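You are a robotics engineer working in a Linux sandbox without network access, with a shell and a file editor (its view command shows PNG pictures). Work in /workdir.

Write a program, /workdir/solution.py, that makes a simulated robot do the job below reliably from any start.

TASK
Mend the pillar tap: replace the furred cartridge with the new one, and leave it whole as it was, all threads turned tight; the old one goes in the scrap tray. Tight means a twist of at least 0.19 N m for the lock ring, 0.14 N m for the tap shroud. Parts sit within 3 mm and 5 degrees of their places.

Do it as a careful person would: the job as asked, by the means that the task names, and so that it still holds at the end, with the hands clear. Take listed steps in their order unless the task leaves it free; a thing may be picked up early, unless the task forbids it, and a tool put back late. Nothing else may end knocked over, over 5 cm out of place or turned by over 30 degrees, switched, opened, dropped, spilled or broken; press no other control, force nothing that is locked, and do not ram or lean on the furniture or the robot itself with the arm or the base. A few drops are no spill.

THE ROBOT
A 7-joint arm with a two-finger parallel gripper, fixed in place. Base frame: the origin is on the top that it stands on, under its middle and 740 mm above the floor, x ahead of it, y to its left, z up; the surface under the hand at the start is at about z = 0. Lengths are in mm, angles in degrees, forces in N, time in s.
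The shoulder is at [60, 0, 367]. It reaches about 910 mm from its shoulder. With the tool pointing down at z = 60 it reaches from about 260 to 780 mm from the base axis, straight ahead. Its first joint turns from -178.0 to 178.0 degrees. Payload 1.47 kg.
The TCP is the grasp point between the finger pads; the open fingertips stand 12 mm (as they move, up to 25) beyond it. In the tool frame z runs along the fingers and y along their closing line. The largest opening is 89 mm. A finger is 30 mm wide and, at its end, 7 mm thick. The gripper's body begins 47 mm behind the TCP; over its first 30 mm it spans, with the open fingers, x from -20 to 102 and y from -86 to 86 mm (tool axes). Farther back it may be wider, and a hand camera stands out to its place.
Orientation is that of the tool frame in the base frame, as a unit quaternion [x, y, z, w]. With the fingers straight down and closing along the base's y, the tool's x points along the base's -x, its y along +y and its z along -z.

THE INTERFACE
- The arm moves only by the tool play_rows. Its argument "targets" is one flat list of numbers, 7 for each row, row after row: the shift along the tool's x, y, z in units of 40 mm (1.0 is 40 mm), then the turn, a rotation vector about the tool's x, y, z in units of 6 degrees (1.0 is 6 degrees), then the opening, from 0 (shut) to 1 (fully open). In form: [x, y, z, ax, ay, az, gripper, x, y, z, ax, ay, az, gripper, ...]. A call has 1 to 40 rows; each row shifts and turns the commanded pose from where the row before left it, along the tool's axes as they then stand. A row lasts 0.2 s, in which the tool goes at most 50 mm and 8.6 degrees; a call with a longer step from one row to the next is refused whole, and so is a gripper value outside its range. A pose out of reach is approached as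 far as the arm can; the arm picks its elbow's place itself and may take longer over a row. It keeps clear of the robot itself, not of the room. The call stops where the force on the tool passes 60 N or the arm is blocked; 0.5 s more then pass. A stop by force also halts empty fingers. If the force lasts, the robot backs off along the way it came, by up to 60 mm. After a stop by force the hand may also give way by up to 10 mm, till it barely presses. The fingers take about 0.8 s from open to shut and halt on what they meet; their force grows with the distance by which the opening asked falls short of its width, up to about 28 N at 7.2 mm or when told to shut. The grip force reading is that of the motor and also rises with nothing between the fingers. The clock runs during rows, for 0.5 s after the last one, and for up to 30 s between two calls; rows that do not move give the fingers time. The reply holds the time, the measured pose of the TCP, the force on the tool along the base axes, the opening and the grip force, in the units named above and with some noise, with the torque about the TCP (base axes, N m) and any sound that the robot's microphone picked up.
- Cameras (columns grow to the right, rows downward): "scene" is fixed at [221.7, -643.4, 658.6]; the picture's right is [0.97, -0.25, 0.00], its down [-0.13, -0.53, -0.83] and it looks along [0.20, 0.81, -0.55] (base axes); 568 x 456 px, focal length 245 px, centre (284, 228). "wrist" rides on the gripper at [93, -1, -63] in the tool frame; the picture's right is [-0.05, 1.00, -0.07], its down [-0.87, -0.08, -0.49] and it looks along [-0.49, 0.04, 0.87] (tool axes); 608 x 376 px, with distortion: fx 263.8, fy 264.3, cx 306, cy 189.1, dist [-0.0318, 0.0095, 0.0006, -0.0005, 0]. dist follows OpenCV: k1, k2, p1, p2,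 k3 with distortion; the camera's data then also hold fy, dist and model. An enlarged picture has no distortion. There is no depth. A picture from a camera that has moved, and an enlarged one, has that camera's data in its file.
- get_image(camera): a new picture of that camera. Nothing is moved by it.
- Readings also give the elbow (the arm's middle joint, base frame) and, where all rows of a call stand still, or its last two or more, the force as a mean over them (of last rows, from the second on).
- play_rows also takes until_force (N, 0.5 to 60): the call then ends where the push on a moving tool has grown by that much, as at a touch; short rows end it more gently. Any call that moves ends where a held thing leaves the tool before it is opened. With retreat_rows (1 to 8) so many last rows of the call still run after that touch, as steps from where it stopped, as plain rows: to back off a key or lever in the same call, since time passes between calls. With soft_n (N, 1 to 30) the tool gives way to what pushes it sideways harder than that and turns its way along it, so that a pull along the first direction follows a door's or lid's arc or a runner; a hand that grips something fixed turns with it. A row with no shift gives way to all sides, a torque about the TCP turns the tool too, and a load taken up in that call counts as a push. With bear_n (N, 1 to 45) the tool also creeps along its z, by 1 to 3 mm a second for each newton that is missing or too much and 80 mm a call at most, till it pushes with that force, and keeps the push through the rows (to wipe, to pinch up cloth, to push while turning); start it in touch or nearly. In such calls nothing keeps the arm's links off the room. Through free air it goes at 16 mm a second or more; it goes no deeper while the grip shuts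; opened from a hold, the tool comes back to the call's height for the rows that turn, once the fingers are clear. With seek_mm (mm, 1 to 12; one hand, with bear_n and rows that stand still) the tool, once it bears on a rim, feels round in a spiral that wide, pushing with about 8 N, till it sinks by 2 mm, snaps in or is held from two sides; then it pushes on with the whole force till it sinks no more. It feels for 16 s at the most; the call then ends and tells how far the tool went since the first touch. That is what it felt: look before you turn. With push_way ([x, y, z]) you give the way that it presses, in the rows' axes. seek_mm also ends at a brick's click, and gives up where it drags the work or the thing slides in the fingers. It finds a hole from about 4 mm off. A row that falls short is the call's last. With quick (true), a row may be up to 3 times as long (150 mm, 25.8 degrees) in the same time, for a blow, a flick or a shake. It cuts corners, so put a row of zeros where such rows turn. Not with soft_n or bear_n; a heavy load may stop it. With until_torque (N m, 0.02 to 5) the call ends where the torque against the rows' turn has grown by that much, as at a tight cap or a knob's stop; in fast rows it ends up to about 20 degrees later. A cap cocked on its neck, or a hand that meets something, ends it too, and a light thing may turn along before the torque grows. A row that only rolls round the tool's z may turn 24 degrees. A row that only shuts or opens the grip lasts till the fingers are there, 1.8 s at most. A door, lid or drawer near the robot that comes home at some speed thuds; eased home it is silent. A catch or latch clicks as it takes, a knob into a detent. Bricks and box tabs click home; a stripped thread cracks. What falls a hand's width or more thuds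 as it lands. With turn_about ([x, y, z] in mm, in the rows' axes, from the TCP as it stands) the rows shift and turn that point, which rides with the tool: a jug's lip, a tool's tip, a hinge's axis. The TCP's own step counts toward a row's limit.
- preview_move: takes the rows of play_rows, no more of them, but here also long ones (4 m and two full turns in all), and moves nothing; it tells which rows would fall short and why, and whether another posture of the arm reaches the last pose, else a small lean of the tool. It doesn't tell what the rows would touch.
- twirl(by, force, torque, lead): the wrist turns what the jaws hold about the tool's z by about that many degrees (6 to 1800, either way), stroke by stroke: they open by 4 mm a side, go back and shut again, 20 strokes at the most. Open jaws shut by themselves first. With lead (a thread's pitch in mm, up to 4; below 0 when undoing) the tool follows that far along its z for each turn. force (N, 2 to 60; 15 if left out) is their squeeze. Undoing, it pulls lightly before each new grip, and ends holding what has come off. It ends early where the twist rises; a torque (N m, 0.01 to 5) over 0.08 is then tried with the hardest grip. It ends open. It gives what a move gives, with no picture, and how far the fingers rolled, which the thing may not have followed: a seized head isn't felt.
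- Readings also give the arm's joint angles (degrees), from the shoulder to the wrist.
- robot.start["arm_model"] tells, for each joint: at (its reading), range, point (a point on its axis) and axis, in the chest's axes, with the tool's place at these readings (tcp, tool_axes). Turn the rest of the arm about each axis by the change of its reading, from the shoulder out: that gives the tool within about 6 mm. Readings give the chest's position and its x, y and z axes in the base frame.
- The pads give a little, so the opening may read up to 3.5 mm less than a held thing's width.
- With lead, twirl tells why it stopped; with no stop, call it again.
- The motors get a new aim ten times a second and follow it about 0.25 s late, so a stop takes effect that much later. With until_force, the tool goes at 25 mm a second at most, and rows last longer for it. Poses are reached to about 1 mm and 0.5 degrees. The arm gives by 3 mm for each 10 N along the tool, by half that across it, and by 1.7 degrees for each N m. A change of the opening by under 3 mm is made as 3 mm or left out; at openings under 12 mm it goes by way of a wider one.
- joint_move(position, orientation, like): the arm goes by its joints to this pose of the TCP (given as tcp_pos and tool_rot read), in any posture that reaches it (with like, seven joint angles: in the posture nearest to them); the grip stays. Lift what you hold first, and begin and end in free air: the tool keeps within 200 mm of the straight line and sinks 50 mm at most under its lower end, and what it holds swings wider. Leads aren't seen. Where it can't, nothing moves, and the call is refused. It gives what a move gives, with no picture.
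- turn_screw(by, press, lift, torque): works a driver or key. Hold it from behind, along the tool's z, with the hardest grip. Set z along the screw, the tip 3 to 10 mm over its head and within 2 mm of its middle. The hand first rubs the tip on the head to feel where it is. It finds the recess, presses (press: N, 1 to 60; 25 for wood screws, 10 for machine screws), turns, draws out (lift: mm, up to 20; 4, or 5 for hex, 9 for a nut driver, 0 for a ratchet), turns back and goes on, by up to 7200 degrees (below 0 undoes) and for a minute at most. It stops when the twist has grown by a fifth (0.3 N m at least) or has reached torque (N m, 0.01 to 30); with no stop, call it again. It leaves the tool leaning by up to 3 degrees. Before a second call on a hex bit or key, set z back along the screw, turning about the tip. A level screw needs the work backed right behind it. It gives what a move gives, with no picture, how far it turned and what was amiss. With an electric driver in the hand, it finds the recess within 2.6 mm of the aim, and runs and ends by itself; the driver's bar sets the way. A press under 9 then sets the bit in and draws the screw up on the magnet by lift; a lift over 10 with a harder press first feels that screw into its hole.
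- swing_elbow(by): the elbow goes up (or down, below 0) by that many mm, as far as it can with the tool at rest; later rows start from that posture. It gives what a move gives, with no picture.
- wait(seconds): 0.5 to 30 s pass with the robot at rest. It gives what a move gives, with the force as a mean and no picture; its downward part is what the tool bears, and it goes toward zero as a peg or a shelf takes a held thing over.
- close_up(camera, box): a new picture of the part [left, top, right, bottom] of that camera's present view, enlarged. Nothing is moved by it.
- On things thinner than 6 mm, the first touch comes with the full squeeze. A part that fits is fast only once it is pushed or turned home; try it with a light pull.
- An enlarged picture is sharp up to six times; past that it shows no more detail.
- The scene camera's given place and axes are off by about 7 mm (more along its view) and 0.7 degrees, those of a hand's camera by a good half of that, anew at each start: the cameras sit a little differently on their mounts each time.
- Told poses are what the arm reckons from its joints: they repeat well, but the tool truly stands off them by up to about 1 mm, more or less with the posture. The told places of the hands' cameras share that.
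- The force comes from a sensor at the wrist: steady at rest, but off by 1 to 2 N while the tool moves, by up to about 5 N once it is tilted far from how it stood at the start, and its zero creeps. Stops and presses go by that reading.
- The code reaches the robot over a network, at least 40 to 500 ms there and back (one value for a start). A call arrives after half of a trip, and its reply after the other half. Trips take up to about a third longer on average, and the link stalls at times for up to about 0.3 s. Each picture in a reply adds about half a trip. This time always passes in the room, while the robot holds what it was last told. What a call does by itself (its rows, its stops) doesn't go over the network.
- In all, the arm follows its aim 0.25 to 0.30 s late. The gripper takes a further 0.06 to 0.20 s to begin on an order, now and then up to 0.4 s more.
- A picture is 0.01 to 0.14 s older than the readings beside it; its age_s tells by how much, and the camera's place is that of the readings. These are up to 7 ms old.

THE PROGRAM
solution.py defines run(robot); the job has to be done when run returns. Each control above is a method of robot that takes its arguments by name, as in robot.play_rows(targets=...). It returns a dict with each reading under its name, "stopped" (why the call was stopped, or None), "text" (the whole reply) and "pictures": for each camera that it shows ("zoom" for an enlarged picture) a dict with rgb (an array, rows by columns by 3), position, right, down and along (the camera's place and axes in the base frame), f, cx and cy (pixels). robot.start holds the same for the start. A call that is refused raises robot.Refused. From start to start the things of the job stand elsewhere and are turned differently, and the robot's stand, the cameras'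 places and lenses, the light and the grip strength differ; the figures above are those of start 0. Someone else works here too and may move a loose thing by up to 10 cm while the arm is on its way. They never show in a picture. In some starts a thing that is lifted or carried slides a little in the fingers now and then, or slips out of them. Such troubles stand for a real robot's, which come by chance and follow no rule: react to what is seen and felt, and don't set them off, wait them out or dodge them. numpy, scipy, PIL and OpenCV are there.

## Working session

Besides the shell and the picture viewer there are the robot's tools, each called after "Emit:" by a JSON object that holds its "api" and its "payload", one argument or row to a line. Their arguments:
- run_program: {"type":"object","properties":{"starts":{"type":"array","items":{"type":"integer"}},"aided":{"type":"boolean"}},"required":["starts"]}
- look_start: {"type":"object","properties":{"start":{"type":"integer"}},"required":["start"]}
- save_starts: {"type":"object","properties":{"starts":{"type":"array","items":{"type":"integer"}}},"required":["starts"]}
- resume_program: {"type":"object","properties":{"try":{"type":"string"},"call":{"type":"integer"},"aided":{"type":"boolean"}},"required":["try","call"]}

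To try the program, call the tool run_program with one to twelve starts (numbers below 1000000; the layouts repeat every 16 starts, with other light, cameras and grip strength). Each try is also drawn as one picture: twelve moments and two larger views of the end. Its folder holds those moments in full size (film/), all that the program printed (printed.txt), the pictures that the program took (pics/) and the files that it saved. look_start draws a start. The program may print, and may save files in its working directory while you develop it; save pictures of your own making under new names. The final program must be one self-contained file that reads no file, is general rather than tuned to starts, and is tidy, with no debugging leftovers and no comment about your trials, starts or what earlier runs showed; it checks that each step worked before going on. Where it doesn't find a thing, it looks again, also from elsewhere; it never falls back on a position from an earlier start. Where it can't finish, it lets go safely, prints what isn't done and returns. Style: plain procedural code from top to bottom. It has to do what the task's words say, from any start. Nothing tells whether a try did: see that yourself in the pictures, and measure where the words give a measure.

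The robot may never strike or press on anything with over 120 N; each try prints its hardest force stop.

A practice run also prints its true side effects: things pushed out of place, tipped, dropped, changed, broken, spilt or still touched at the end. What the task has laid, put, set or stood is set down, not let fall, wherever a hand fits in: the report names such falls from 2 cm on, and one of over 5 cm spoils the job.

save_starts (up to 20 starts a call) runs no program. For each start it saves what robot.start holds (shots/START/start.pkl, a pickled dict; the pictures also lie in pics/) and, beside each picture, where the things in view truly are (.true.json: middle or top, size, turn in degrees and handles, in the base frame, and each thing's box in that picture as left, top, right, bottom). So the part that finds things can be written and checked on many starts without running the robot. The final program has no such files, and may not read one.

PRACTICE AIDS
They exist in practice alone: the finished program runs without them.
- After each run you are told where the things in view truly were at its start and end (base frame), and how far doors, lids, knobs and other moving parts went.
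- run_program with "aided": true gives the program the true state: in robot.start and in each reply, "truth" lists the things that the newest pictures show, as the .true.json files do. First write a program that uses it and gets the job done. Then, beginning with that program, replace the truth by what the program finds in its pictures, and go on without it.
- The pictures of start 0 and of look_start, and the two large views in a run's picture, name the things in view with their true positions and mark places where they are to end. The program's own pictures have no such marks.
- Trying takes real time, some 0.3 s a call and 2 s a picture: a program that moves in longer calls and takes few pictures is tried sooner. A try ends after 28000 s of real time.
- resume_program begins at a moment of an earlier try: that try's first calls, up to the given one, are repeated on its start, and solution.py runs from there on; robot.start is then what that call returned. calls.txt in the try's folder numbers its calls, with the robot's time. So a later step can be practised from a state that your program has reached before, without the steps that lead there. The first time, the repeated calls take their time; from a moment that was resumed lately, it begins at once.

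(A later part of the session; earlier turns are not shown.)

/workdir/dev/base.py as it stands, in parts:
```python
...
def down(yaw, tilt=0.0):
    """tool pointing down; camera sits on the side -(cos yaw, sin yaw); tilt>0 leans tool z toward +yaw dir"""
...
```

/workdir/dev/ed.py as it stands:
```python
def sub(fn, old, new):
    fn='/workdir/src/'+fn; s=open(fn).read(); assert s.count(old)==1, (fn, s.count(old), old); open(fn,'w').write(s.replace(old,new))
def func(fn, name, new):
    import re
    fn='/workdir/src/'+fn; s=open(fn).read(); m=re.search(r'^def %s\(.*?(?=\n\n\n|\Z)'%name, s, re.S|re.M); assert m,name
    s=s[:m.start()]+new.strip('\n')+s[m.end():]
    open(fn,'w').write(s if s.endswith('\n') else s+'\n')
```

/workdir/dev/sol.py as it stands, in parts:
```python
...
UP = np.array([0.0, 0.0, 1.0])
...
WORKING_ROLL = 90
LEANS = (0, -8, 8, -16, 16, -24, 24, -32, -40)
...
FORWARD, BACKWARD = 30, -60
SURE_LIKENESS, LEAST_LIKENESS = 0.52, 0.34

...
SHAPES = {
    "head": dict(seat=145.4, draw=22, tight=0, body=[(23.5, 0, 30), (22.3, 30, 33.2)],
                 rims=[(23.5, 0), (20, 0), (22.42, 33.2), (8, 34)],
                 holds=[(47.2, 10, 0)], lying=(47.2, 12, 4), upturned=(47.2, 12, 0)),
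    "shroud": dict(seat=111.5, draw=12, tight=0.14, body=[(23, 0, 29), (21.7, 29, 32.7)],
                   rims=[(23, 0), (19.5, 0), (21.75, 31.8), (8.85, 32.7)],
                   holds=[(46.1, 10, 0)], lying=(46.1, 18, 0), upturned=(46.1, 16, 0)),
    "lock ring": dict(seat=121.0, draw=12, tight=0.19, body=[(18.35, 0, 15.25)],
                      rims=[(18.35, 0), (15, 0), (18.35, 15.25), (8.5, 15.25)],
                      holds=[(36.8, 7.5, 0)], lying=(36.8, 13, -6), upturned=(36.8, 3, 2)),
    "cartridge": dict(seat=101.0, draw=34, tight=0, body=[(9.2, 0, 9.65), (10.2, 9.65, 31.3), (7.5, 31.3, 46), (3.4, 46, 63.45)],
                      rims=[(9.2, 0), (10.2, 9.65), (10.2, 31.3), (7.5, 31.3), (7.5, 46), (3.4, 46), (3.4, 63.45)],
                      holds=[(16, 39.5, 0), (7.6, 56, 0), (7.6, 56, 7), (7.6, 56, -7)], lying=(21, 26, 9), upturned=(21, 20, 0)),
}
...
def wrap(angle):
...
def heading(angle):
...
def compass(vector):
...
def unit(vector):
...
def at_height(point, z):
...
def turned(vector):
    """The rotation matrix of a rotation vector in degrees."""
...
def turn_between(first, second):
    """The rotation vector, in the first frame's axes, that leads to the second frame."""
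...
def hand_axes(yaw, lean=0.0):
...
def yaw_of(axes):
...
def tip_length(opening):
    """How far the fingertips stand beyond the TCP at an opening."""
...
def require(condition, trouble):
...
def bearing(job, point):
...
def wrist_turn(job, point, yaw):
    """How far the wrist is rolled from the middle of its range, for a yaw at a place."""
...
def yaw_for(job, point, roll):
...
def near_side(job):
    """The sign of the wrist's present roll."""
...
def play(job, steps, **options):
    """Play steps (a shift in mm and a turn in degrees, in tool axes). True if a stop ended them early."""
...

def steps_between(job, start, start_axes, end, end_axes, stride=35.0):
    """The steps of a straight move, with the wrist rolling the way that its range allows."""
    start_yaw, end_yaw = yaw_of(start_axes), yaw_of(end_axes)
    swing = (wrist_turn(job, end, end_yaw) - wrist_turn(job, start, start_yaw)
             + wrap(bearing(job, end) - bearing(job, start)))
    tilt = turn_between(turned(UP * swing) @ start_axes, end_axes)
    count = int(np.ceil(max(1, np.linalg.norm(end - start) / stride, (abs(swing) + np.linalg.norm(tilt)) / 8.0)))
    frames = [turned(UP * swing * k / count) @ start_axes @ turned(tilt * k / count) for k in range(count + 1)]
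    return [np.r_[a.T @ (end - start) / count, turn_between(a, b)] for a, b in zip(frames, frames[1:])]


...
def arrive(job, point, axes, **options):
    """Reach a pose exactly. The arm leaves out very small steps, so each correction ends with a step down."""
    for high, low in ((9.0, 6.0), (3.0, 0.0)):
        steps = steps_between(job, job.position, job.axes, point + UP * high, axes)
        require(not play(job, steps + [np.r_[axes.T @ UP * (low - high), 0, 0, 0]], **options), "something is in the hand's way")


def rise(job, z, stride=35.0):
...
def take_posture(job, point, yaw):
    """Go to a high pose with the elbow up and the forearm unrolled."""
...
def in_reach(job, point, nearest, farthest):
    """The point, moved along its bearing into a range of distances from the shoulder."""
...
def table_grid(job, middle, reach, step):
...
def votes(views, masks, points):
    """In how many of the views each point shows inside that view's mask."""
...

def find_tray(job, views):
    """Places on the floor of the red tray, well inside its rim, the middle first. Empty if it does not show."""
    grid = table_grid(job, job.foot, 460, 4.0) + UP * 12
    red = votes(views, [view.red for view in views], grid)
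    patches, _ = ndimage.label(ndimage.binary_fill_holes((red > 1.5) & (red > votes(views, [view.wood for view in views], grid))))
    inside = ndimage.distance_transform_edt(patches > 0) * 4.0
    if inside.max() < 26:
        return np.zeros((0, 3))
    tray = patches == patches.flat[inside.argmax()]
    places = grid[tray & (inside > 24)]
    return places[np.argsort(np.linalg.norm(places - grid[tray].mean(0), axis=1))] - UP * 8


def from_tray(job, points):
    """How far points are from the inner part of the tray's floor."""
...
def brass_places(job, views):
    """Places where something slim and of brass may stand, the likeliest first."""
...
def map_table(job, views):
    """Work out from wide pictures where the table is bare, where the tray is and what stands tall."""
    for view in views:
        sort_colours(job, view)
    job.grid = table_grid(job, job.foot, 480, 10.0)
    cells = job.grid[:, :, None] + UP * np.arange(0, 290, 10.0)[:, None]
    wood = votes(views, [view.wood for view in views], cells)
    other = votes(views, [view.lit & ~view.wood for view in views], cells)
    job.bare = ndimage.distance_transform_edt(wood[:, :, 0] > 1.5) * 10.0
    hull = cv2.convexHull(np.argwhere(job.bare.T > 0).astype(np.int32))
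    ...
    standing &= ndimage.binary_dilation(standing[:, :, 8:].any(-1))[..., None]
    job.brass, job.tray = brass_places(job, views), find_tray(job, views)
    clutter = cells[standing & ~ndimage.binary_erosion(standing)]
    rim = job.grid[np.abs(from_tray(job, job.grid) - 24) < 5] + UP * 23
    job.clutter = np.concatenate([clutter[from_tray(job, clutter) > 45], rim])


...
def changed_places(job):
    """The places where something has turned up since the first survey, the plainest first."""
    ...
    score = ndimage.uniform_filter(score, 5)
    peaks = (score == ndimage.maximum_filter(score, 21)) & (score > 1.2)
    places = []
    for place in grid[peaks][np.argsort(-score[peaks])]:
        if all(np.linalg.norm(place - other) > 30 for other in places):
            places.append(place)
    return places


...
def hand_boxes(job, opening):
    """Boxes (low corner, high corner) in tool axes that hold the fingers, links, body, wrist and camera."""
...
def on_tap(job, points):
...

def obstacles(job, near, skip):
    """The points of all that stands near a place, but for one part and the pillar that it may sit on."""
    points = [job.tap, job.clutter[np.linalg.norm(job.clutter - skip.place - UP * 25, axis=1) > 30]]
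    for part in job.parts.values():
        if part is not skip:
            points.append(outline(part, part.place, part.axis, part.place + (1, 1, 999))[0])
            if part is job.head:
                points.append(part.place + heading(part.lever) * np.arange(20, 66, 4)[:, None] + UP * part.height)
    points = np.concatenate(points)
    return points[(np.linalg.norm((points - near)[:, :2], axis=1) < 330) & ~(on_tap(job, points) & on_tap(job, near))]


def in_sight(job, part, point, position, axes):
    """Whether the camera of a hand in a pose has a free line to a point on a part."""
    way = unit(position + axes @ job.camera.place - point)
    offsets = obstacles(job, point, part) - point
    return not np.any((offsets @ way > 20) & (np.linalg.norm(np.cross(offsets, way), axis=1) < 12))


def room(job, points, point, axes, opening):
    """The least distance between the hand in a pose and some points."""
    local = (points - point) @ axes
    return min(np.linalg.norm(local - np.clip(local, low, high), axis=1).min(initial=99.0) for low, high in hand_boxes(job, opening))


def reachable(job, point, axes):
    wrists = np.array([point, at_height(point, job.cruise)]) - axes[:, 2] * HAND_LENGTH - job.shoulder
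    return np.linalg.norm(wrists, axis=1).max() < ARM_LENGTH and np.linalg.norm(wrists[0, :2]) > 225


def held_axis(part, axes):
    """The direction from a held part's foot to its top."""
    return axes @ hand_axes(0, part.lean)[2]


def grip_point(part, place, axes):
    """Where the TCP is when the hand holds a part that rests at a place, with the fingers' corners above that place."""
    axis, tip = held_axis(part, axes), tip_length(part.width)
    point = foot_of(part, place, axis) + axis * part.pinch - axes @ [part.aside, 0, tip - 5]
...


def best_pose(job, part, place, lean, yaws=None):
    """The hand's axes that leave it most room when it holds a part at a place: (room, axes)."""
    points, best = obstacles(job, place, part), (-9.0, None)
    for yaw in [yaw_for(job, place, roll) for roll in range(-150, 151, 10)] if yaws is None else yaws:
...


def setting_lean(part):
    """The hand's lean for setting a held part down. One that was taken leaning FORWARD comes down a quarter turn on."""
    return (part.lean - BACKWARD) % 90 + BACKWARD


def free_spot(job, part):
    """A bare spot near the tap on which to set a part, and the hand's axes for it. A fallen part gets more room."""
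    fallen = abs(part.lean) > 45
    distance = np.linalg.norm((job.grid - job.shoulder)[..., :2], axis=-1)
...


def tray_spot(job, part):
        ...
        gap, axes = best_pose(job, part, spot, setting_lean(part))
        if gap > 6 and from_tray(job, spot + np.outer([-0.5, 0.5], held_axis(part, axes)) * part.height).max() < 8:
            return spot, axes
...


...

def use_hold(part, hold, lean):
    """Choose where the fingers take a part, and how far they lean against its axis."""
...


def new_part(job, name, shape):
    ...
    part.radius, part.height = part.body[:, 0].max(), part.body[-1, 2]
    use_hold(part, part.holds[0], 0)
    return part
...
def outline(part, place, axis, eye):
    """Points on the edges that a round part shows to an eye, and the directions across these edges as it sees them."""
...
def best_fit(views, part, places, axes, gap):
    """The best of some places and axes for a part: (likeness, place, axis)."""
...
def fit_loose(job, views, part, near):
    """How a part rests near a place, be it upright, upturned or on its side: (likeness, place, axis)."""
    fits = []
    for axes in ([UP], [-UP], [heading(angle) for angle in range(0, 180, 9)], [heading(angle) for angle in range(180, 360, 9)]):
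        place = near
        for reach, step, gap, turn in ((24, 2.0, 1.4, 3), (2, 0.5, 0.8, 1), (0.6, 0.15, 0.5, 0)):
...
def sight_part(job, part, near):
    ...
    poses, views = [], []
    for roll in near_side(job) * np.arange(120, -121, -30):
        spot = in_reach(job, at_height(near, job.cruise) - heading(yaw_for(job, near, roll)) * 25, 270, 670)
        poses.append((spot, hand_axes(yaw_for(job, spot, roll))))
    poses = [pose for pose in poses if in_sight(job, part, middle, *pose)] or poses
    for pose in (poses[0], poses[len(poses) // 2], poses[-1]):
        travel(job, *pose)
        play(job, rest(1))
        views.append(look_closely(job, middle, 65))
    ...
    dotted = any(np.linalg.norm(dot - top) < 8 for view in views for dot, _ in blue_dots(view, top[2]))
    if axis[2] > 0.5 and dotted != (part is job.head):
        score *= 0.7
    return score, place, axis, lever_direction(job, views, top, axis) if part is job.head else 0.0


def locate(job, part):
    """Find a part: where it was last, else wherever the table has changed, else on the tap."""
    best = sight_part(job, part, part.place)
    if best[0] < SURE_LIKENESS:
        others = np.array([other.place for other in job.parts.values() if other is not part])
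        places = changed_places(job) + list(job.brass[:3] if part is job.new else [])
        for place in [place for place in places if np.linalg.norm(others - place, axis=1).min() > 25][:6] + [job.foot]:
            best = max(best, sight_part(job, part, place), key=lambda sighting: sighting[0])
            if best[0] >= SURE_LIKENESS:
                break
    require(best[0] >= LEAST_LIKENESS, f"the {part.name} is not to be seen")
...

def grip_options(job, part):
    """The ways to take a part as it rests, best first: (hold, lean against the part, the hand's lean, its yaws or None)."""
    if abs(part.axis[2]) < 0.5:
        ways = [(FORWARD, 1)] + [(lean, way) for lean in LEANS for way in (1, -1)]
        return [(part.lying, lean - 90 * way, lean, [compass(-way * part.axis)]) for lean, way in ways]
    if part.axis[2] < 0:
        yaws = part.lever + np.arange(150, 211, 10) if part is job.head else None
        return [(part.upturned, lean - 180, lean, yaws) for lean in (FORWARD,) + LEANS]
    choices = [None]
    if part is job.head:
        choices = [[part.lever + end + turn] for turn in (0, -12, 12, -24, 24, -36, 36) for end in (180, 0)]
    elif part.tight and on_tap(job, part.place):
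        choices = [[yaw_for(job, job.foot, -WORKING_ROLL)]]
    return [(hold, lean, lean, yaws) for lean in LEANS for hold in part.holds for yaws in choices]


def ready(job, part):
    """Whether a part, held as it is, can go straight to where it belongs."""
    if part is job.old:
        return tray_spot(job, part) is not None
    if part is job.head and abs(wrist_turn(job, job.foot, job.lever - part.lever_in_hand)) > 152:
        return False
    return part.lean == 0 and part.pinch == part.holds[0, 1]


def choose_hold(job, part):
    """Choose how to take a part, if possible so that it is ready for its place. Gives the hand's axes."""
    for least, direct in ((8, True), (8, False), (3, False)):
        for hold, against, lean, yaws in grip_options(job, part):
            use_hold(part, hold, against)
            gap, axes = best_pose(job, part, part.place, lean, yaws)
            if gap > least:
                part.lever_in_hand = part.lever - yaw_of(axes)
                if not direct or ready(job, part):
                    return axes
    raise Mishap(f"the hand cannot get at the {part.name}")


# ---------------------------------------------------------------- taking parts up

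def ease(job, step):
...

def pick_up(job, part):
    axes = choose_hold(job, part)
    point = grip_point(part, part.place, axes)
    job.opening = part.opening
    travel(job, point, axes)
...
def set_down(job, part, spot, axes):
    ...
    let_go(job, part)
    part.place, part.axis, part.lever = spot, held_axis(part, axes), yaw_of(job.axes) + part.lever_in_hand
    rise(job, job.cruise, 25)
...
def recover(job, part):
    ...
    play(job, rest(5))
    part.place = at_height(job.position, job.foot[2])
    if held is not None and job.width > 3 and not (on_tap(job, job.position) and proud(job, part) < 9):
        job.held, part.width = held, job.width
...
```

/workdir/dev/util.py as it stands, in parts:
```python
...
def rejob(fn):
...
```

View /tmp/m.png

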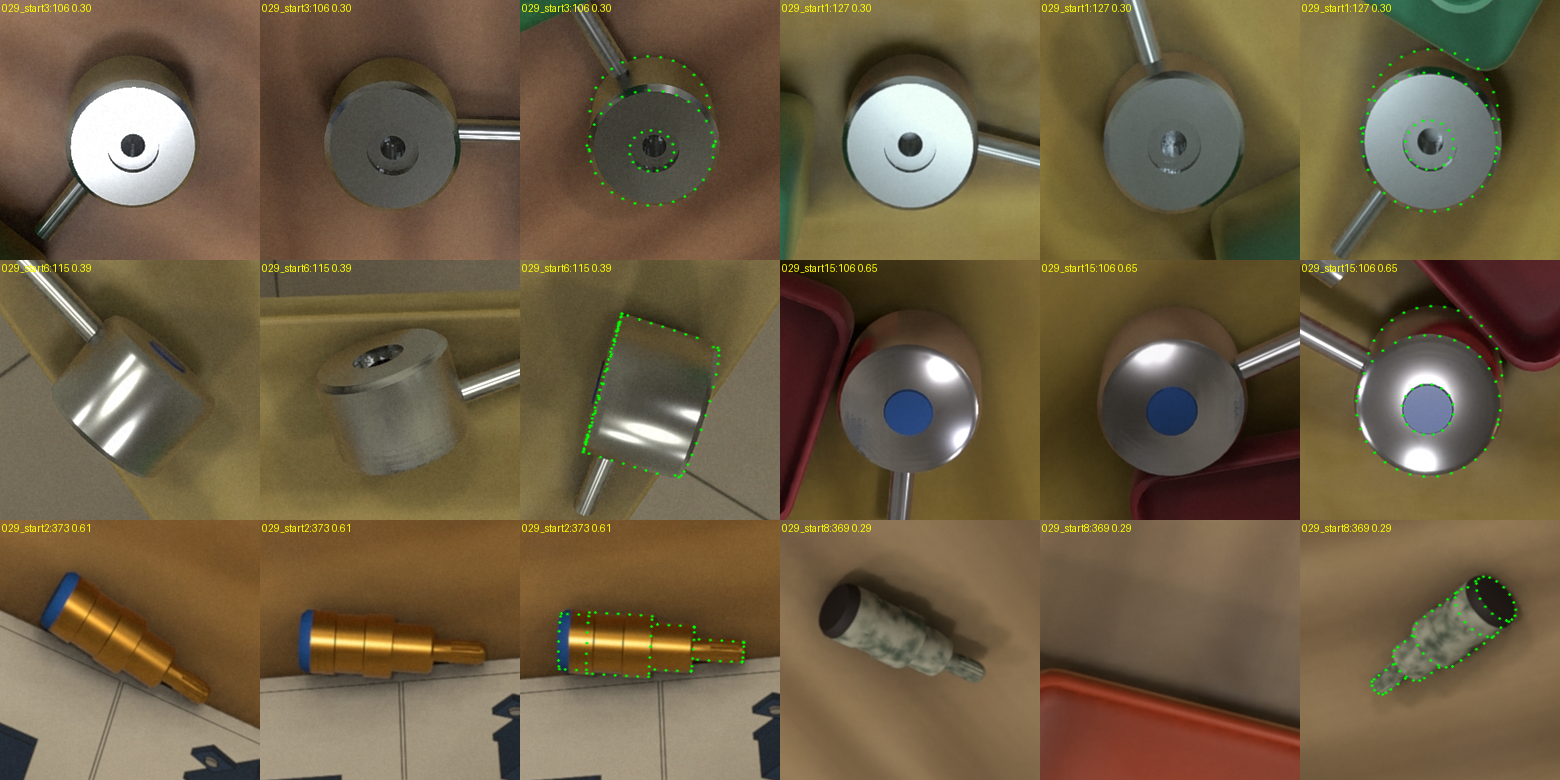

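```bash
cd /workdir && cat > dev/t.py <<'E'
from ed import *
func('30_arm.py','steps_between','''
def path_between(job, start, end, count):
    """Points from one place to another, on a path that bends round the robot."""
    angles = bearing(job, start) + np.linspace(0, wrap(bearing(job, end) - bearing(job, start)), count)
    radii = np.linspace(*(np.linalg.norm((point - job.shoulder)[:2]) for point in (start, end)), count)
    return np.array([at_height(job.shoulder + heading(angle) * radius, z)
                     for angle, radius, z in zip(angles, radii, np.linspace(start[2], end[2], count))])


def steps_to(job, end, end_axes, stride=35.0):
    """The steps of a move to a pose, with the wrist rolling the way that its range allows."""
    start, start_axes = job.position, job.axes
    swing = (wrist_turn(job, end, yaw_of(end_axes)) - wrist_turn(job, start, yaw_of(start_axes))
             + wrap(bearing(job, end) - bearing(job, start)))
    tilt = turn_between(turned(UP * swing) @ start_axes, end_axes)
    length = np.linalg.norm(np.diff(path_between(job, start, end, 11), axis=0), axis=1).max() * 10
    count = int(np.ceil(max(1, length / stride, (abs(swing) + np.linalg.norm(tilt)) / 8.0)))
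    frames = [turned(UP * swing * k / count) @ start_axes @ turned(tilt * k / count) for k in range(count + 1)]
    shifts = np.diff(path_between(job, start, end, count + 1), axis=0)
    return [np.r_[a.T @ vector, turn_between(a, b)] for vector, a, b in zip(shifts, frames, frames[1:])]
''')
func('30_arm.py','move','''
def move(job, point, axes, stride=35.0):
    play(job, steps_to(job, point, axes, stride))
''')
sub('30_arm.py','steps = steps_between(job, job.position, job.axes, point + UP * high, axes)','steps = steps_to(job, point + UP * high, axes)')
func('60_map.py','find_tray','''
def find_tray(job, views):
    """Places on the floor of the red tray, the middle first, and points on its rim. There are none if it does not show."""
    grid = table_grid(job, job.foot, 460, 4.0)
    red, wood = (votes(views, [getattr(view, mask) for view in views], grid + UP * 18) for mask in ("red", "wood"))
    patches, _ = ndimage.label(ndimage.binary_fill_holes((red > 1.5) & (red > wood)))
    inside = ndimage.distance_transform_edt(patches > 0) * 4.0
    if inside.max() < 26:
        return np.zeros((2, 0, 3))
    tray = patches == patches.flat[inside.argmax()]
    floor = grid[tray & (inside > 24)] + UP * 4
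    return floor[np.argsort(np.linalg.norm(floor - grid[tray].mean(0), axis=1))], grid[tray & (inside < 5)] + UP * 23
''')
sub('60_map.py','''    job.brass, job.tray = brass_places(job, views), find_tray(job, views)
    clutter = cells[standing & ~ndimage.binary_erosion(standing)]
    rim = job.grid[np.abs(from_tray(job, job.grid) - 24) < 5] + UP * 23
''','''    clutter = cells[standing & ~ndimage.binary_erosion(standing)]
    job.brass = brass_places(job, views)
    job.tray, rim = find_tray(job, views)
''')
sub('60_map.py','''    peaks = (score == ndimage.maximum_filter(score, 21)) & (score > 1.2)
    places = []
    for place in grid[peaks][np.argsort(-score[peaks])]:
        if all(np.linalg.norm(place - other) > 30 for other in places):
            places.append(place)
    return places
''','''    peaks = (score == ndimage.maximum_filter(score, 17)) & (score > 1.2)
    open_table = cKDTree(np.concatenate([job.grid[job.bare > 0], job.tray, [job.foot]])[:, :2])
    places = []
    for place in grid[peaks][np.argsort(-score[peaks])]:
        if open_table.query(place[:2])[0] < 60 and all(np.linalg.norm((place - other)[:2]) > 30 for other in places + [job.foot]):
            places.append(place)
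    return places
''')
func('65_room.py','in_sight','''
def in_sight(job, part, point, position, axes):
    """Whether the camera of a hand in a pose has a point on a part in its view, with nothing in between."""
    way = unit(position + axes @ job.camera.place - point)
    offsets = obstacles(job, point, part) - point
    blocked = (offsets @ way > 20) & (np.linalg.norm(np.cross(offsets, way), axis=1) < 12)
    return way @ axes @ job.camera.axes[:, 2] < -0.87 and not blocked.any()
''')
func('65_room.py','room','''
def room(job, points, point, axes, opening):
    """The least distance between the hand in a pose and some points; below zero if one of them lies inside it."""
    local, least = (points - point) @ axes, 99.0
    for low, high in hand_boxes(job, opening):
        beyond = np.maximum(low - local, local - high)
        least = (np.linalg.norm(np.maximum(beyond, 0), axis=1) + np.minimum(beyond.max(1), 0)).min(initial=least)
    return least
''')
sub('65_room.py','''def held_axis(part, axes):
    """The direction from a held part's foot to its top."""
    return axes @ hand_axes(0, part.lean)[2]


''','')
sub('65_room.py','axis, tip = held_axis(part, axes), tip_length(part.width)','axis, tip = axes @ part.stance, tip_length(part.width)')
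sub('65_room.py','(-9.0, None)','(-99.0, None)')
sub('65_room.py','''def setting_lean(part):
    """The hand's lean for setting a held part down. One that was taken leaning FORWARD comes down a quarter turn on."""
    return (part.lean - BACKWARD) % 90 + BACKWARD
''','''def setting_lean(part):
    """The hand's lean for setting a held part down. One that was taken leaning FORWARD is given a quarter turn."""
    return BACKWARD if part.lean == FORWARD else part.lean
''')
sub('65_room.py','fallen = abs(part.lean) > 45','fallen = part.stance[2] > -0.7')
sub('65_room.py','held_axis(part, axes))','axes @ part.stance)')
func('65_room.py','travel','''
def lookout_for(job, point):
    """A place over a point, or nearer to the tap, where the hand can turn round clear of walls and other tall things."""
    tall = cKDTree(job.clutter[job.clutter[:, 2] > job.cruise - 45, :2])
    spots = np.linspace(in_reach(job, at_height(point, job.cruise), 290, 650), at_height(job.foot, job.cruise), 30)
    return spots[np.minimum(tall.query(spots[:, :2])[0], 130).argmax()]


def travel(job, point, axes):
    """Go to a pose over a point, high enough to pass over all that stands on the way."""
    passed = cKDTree(path_between(job, job.position, point, 30)[:, :2]).query(job.clutter[:, :2])[0] < 60
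    height = max(job.cruise, job.clutter[passed, 2].max(initial=0.0) + 75)
    rise(job, height, 25)
    if abs(job.reply["joint angles"][4]) > 110:
        rise(job, job.cruise + 150, 25)
        take_posture(job, in_reach(job, job.position, 300, 600), yaw_for(job, job.position, WORKING_ROLL * near_side(job)))
    move(job, at_height(point, height), axes, 25)
''')
func('70_parts.py','use_hold','''
def use_hold(part, hold, lean=0, way=UP):
    """Choose where the fingers take a part and how they lean. Its top points the given way when the hand's yaw is zero."""
    (part.width, part.pinch, part.aside), part.lean, part.stance = hold, lean, way @ hand_axes(0, lean)
    part.grip, part.opening = part.pinch + tip_length(part.width) - 5, part.width + 13
''')
sub('70_parts.py','use_hold(part, part.holds[0], 0)','use_hold(part, part.holds[0])')
sub('70_parts.py','''    fits = []
    for axes in ([UP], [-UP], [heading(angle) for angle in range(0, 180, 9)], [heading(angle) for angle in range(180, 360, 9)]):
''','''    sideways, fits = [heading(angle) for angle in range(0, 360, 9)], []
    for axes in [[UP], sideways[:20], sideways[20:]] + [[-UP]] * len(part.upturned):
''')
sub('70_parts.py','''        spot = in_reach(job, at_height(near, job.cruise) - heading(yaw_for(job, near, roll)) * 25, 270, 670)
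''','''        spot = lookout_for(job, near) - heading(yaw_for(job, near, roll)) * 25
''')
sub('70_parts.py','''    for roll in near_side(job) * np.arange(120, -121, -30):''','''    for roll in near_side(job) * np.arange(150, -151, -30):''')
sub('70_parts.py','''    for pose in (poses[0], poses[len(poses) // 2], poses[-1]):
        travel(job, *pose)
''','''    for share in (0.1, 0.5, 0.9):
        travel(job, *poses[int(share * len(poses))])
''')
sub('70_parts.py','''    if axis[2] > 0.5 and dotted != (part is job.head):
        score *= 0.7
''','''    if axis[2] > 0.5 and dotted != (part is job.head):
        score *= 0.75
    if not on_tap(job, near) and min(np.linalg.norm(other.place - place) for other in others(job, part)) < 15:
        score = 0.0
''')
sub('70_parts.py','''        others = np.array([other.place for other in job.parts.values() if other is not part])
        places = changed_places(job) + list(job.brass[:3] if part is job.new else [])
        for place in [place for place in places if np.linalg.norm(others - place, axis=1).min() > 25][:6] + [job.foot]:
''','''        places = changed_places(job) + list(job.brass[:3] if part is job.new else [])
        known = cKDTree(np.concatenate([job.clutter, job.tap, [other.place + UP * 30 for other in others(job, part)]]))
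        places.sort(key=lambda place: known.query(place + UP * 30)[0] < 25)
        for place in places[:2] + [job.foot] + places[2:8]:
''')
sub('70_parts.py','''where it was last, else wherever the table has changed, else on the tap."""''','''where it was last, else on the tap or wherever the table has changed."""''')
sub('65_room.py','''def obstacles(''','''def others(job, part):
    return [other for other in job.parts.values() if other is not part]


def obstacles(''')
sub('65_room.py','''    for part in job.parts.values():
        if part is not skip:
            points.append(outline(part, part.place, part.axis, part.place + (1, 1, 999))[0])
            if part is job.head:
                points.append(part.place + heading(part.lever) * np.arange(20, 66, 4)[:, None] + UP * part.height)
''','''    for part in others(job, skip):
        points.append(outline(part, part.place, part.axis, part.place + (1, 1, 999))[0])
        if part is job.head:
            points.append(part.place + heading(part.lever) * np.arange(20, 66, 4)[:, None] + UP * part.height)
''')
func('80_work.py','grip_options','''
def grip_options(job, part):
    """The ways to take a part as it rests, best first: the arguments of use_hold, then the hand's yaws or None for any."""
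    if abs(part.axis[2]) < 0.5:
        by_ends = [(part.height, part.height / 2, aside) for aside in (0, 9, -9)]
        ways = [(part.lying, FORWARD, 180)] + [(part.lying, lean, turn) for lean in LEANS for turn in (180, 0)]
        ways += [(hold, lean, turn) for lean in LEANS for hold in by_ends for turn in (90, -90)]
        return [(hold, lean, heading(turn), [compass(part.axis) - turn]) for hold, lean, turn in ways]
    if part.axis[2] < 0:
        yaws = part.lever + np.arange(150, 211, 10) if part is job.head else None
        return [(part.upturned[0], lean, -UP, yaws) for lean in (FORWARD,) + LEANS]
    choices = [None]
    if part is job.head:
        choices = [[part.lever + end + turn] for turn in (0, -12, 12, -24, 24, -36, 36) for end in (180, 0)]
    elif part.tight and on_tap(job, part.place):
        choices = [[yaw_for(job, job.foot, -WORKING_ROLL)]]
    return [(hold, lean, UP, yaws) for lean in LEANS for hold in part.holds for yaws in choices]
''')
sub('80_work.py','return part.lean == 0 and part.pinch','return part.stance[2] < -0.999 and part.pinch')
func('80_work.py','choose_hold','''
def choose_hold(job, part):
    """Choose how to take a part, if possible with room to spare and so that it is ready for its place. Gives the hand's axes."""
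    options = []
    for *hold, yaws in grip_options(job, part):
        use_hold(part, *hold)
        gap, axes = best_pose(job, part, part.place, part.lean, yaws)
        if gap > 8 and ready(job, part, axes):
            return axes
        options.append((min(gap, 8), axes, hold))
    gap, axes, hold = max(options, key=lambda option: option[0])
    require(gap > -4, f"the hand cannot get at the {part.name}")
    use_hold(part, *hold)
    return axes
''')
sub('80_work.py','''def ready(job, part):
    """Whether a part, held as it is, can go straight to where it belongs."""''','''def ready(job, part, axes):
    """Whether a part that is taken by its chosen hold, with the hand in these axes, can go straight to where it belongs."""''')
sub('80_work.py','job.lever - part.lever_in_hand)) > 152','job.lever - part.lever + yaw_of(axes))) > 152')
sub('80_work.py','''def pick_up(job, part):
    axes = choose_hold(job, part)
''','''def pick_up(job, part, axes):
''')
sub('80_work.py','spot, held_axis(part, axes), yaw_of','spot, axes @ part.stance, yaw_of')
sub('90_run.py','''            pick_up(job, part)
            if deliver is park or ready(job, part):''','''            axes = choose_hold(job, part)
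            pick_up(job, part, axes)
            if deliver is park or ready(job, part, axes):''')
sub('90_run.py','''    part.place = at_height(job.position, job.foot[2])
    if held is not None and''','''    if held is not None:
        part.place = at_height(job.position, job.foot[2])
    if held is not None and''')
sub('10_head.py','upturned=(47.2, 12, 0)','upturned=[(47.2, 12, 0)]')
sub('10_head.py','upturned=(46.1, 16, 0)','upturned=[(46.1, 16, 0)]')
sub('10_head.py','upturned=(36.8, 3, 2)','upturned=[(36.8, 3, 2)]')
sub('10_head.py','upturned=(21, 20, 0)','upturned=[]')
sub('10_head.py','body=[(23.5, 0, 30), (22.3, 30, 33.2)]','body=[(23.5, 1.8, 30), (22.3, 30, 33.2)]')
sub('10_head.py','rims=[(23.5, 0), (20, 0), (22.42, 33.2), (8, 34)]','rims=[(4.3, 2.3), (22.2, 0), (23.5, 1.5), (22.42, 33.2), (8, 34)]')
sub('10_head.py','0.52, 0.34','0.52, 0.40')
E
python dev/t.py && dev/build.sh && cat > dev/shape.py <<'E'
from util import *
import sol
name=sys.argv[1]; free=eval(sys.argv[2]); D=[]
for a in sys.argv[3:]:
    r,n=a.split(':'); D.append(rejob('runs/%s/sight%04d.pkl'%(r,int(n)+1)))
def show():
    for j in D:
        j.fit=fit_loose(j,j.views,new_part(j,name,name),j.d['out'][1]); print('%.2f'%j.fit[0],j.fit[1],j.fit[2])
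show()
S=sol.SHAPES[name]; S['rims']=np.array(S['rims'],float)
def total(): return np.mean([best_fit(j.views,new_part(j,name,name),j.fit[1]+np.mgrid[-.3:.4:.3,-.3:.4:.3,0:1].T,[j.fit[2]],.5)[0] for j in D])
best=total()
for it in range(3):
    for i in free:
        for d in (-2,2,-1,1,-.4,.4,-.15,.15):
            S['rims'].flat[i]+=d; t=total()
            if t>best: best=t
            else: S['rims'].flat[i]-=d
print(S['rims'].round(2).tolist()); show()
E
python dev/shape.py head '[0,1,2,3,4,5]' 029_start3:106 029_start1:127 029_start6:115 029_start15:106
```

```text
0.52 [412.6  -32.69  -0.3 ] [ 0.  0. -1.]
0.58 [ 332.11 -180.34   -6.6 ] [ 0.  0. -1.]
0.41 [  65.36 -257.81   -4.5 ] [-0.19  0.98  0.  ]
0.64 [264.11 434.52  -4.8 ] [0. 0. 1.]
[[4.15, 1.9], [21.95, -0.15], [21.95, -0.05], [22.42, 33.2], [8.0, 34.0]]
0.52 [412.6  -32.84  -0.3 ] [ 0.  0. -1.]
0.59 [ 332.11 -180.34   -6.6 ] [ 0.  0. -1.]
0.42 [  65.41 -257.81   -4.5 ] [-0.19  0.98  0.  ]
0.68 [264.11 434.52  -4.8 ] [0. 0. 1.]
```

```bash
cd /workdir && ls src dev runs | head -100 && wc -l src/*.py
```

```text
dev:
base.py
build.sh
d1.py
d2.py
drop.py
e1.py
e10.py
e11.py
e12.py
e13.py
e2.py
e3.py
e4.py
e5.py
e6.py
e7.py
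e8.py
e9.py
ed.py
ev.sh
held.py
ik.py
lg.sh
log.py
mont.py
save.py
see.py
shape.py
sol.py
t.py
t2.py
tab.py
util.py

runs:
002_start0
003_start0
004_start0
005_start0
006_start0
007_start0
008_start0
009_start0
010_start0
011_start0
012_start0
013_start0
014_start0
015_start0
016_start0
017_start0
018_start0
021_start13
021_start2
021_start4
022_start0
022_start1
022_start11
022_start12
022_start19
022_start2
022_start25
022_start42
022_start5
022_start6
022_start7
022_start8
023_start19
023_start25
023_start36
023_start42
023_start46
023_start47
024_start0
024_start4
025_start0
025_start11
025_start12
025_start4
025_start5
025_start7
026_start0
026_start13
026_start16
026_start18
026_start2
026_start22
026_start29
026_start3
026_start32
026_start35
026_start45
026_start6
027_start0
027_start10
027_start14
027_start4
027_start7
027_start9
   49 src/10_head.py
   77 src/20_geom.py
  122 src/30_arm.py
  121 src/40_pics.py
  119 src/50_find.py
  138 src/60_map.py
  122 src/65_room.py
  132 src/70_parts.py
  239 src/80_work.py
  112 src/90_run.py
 1231 total
```

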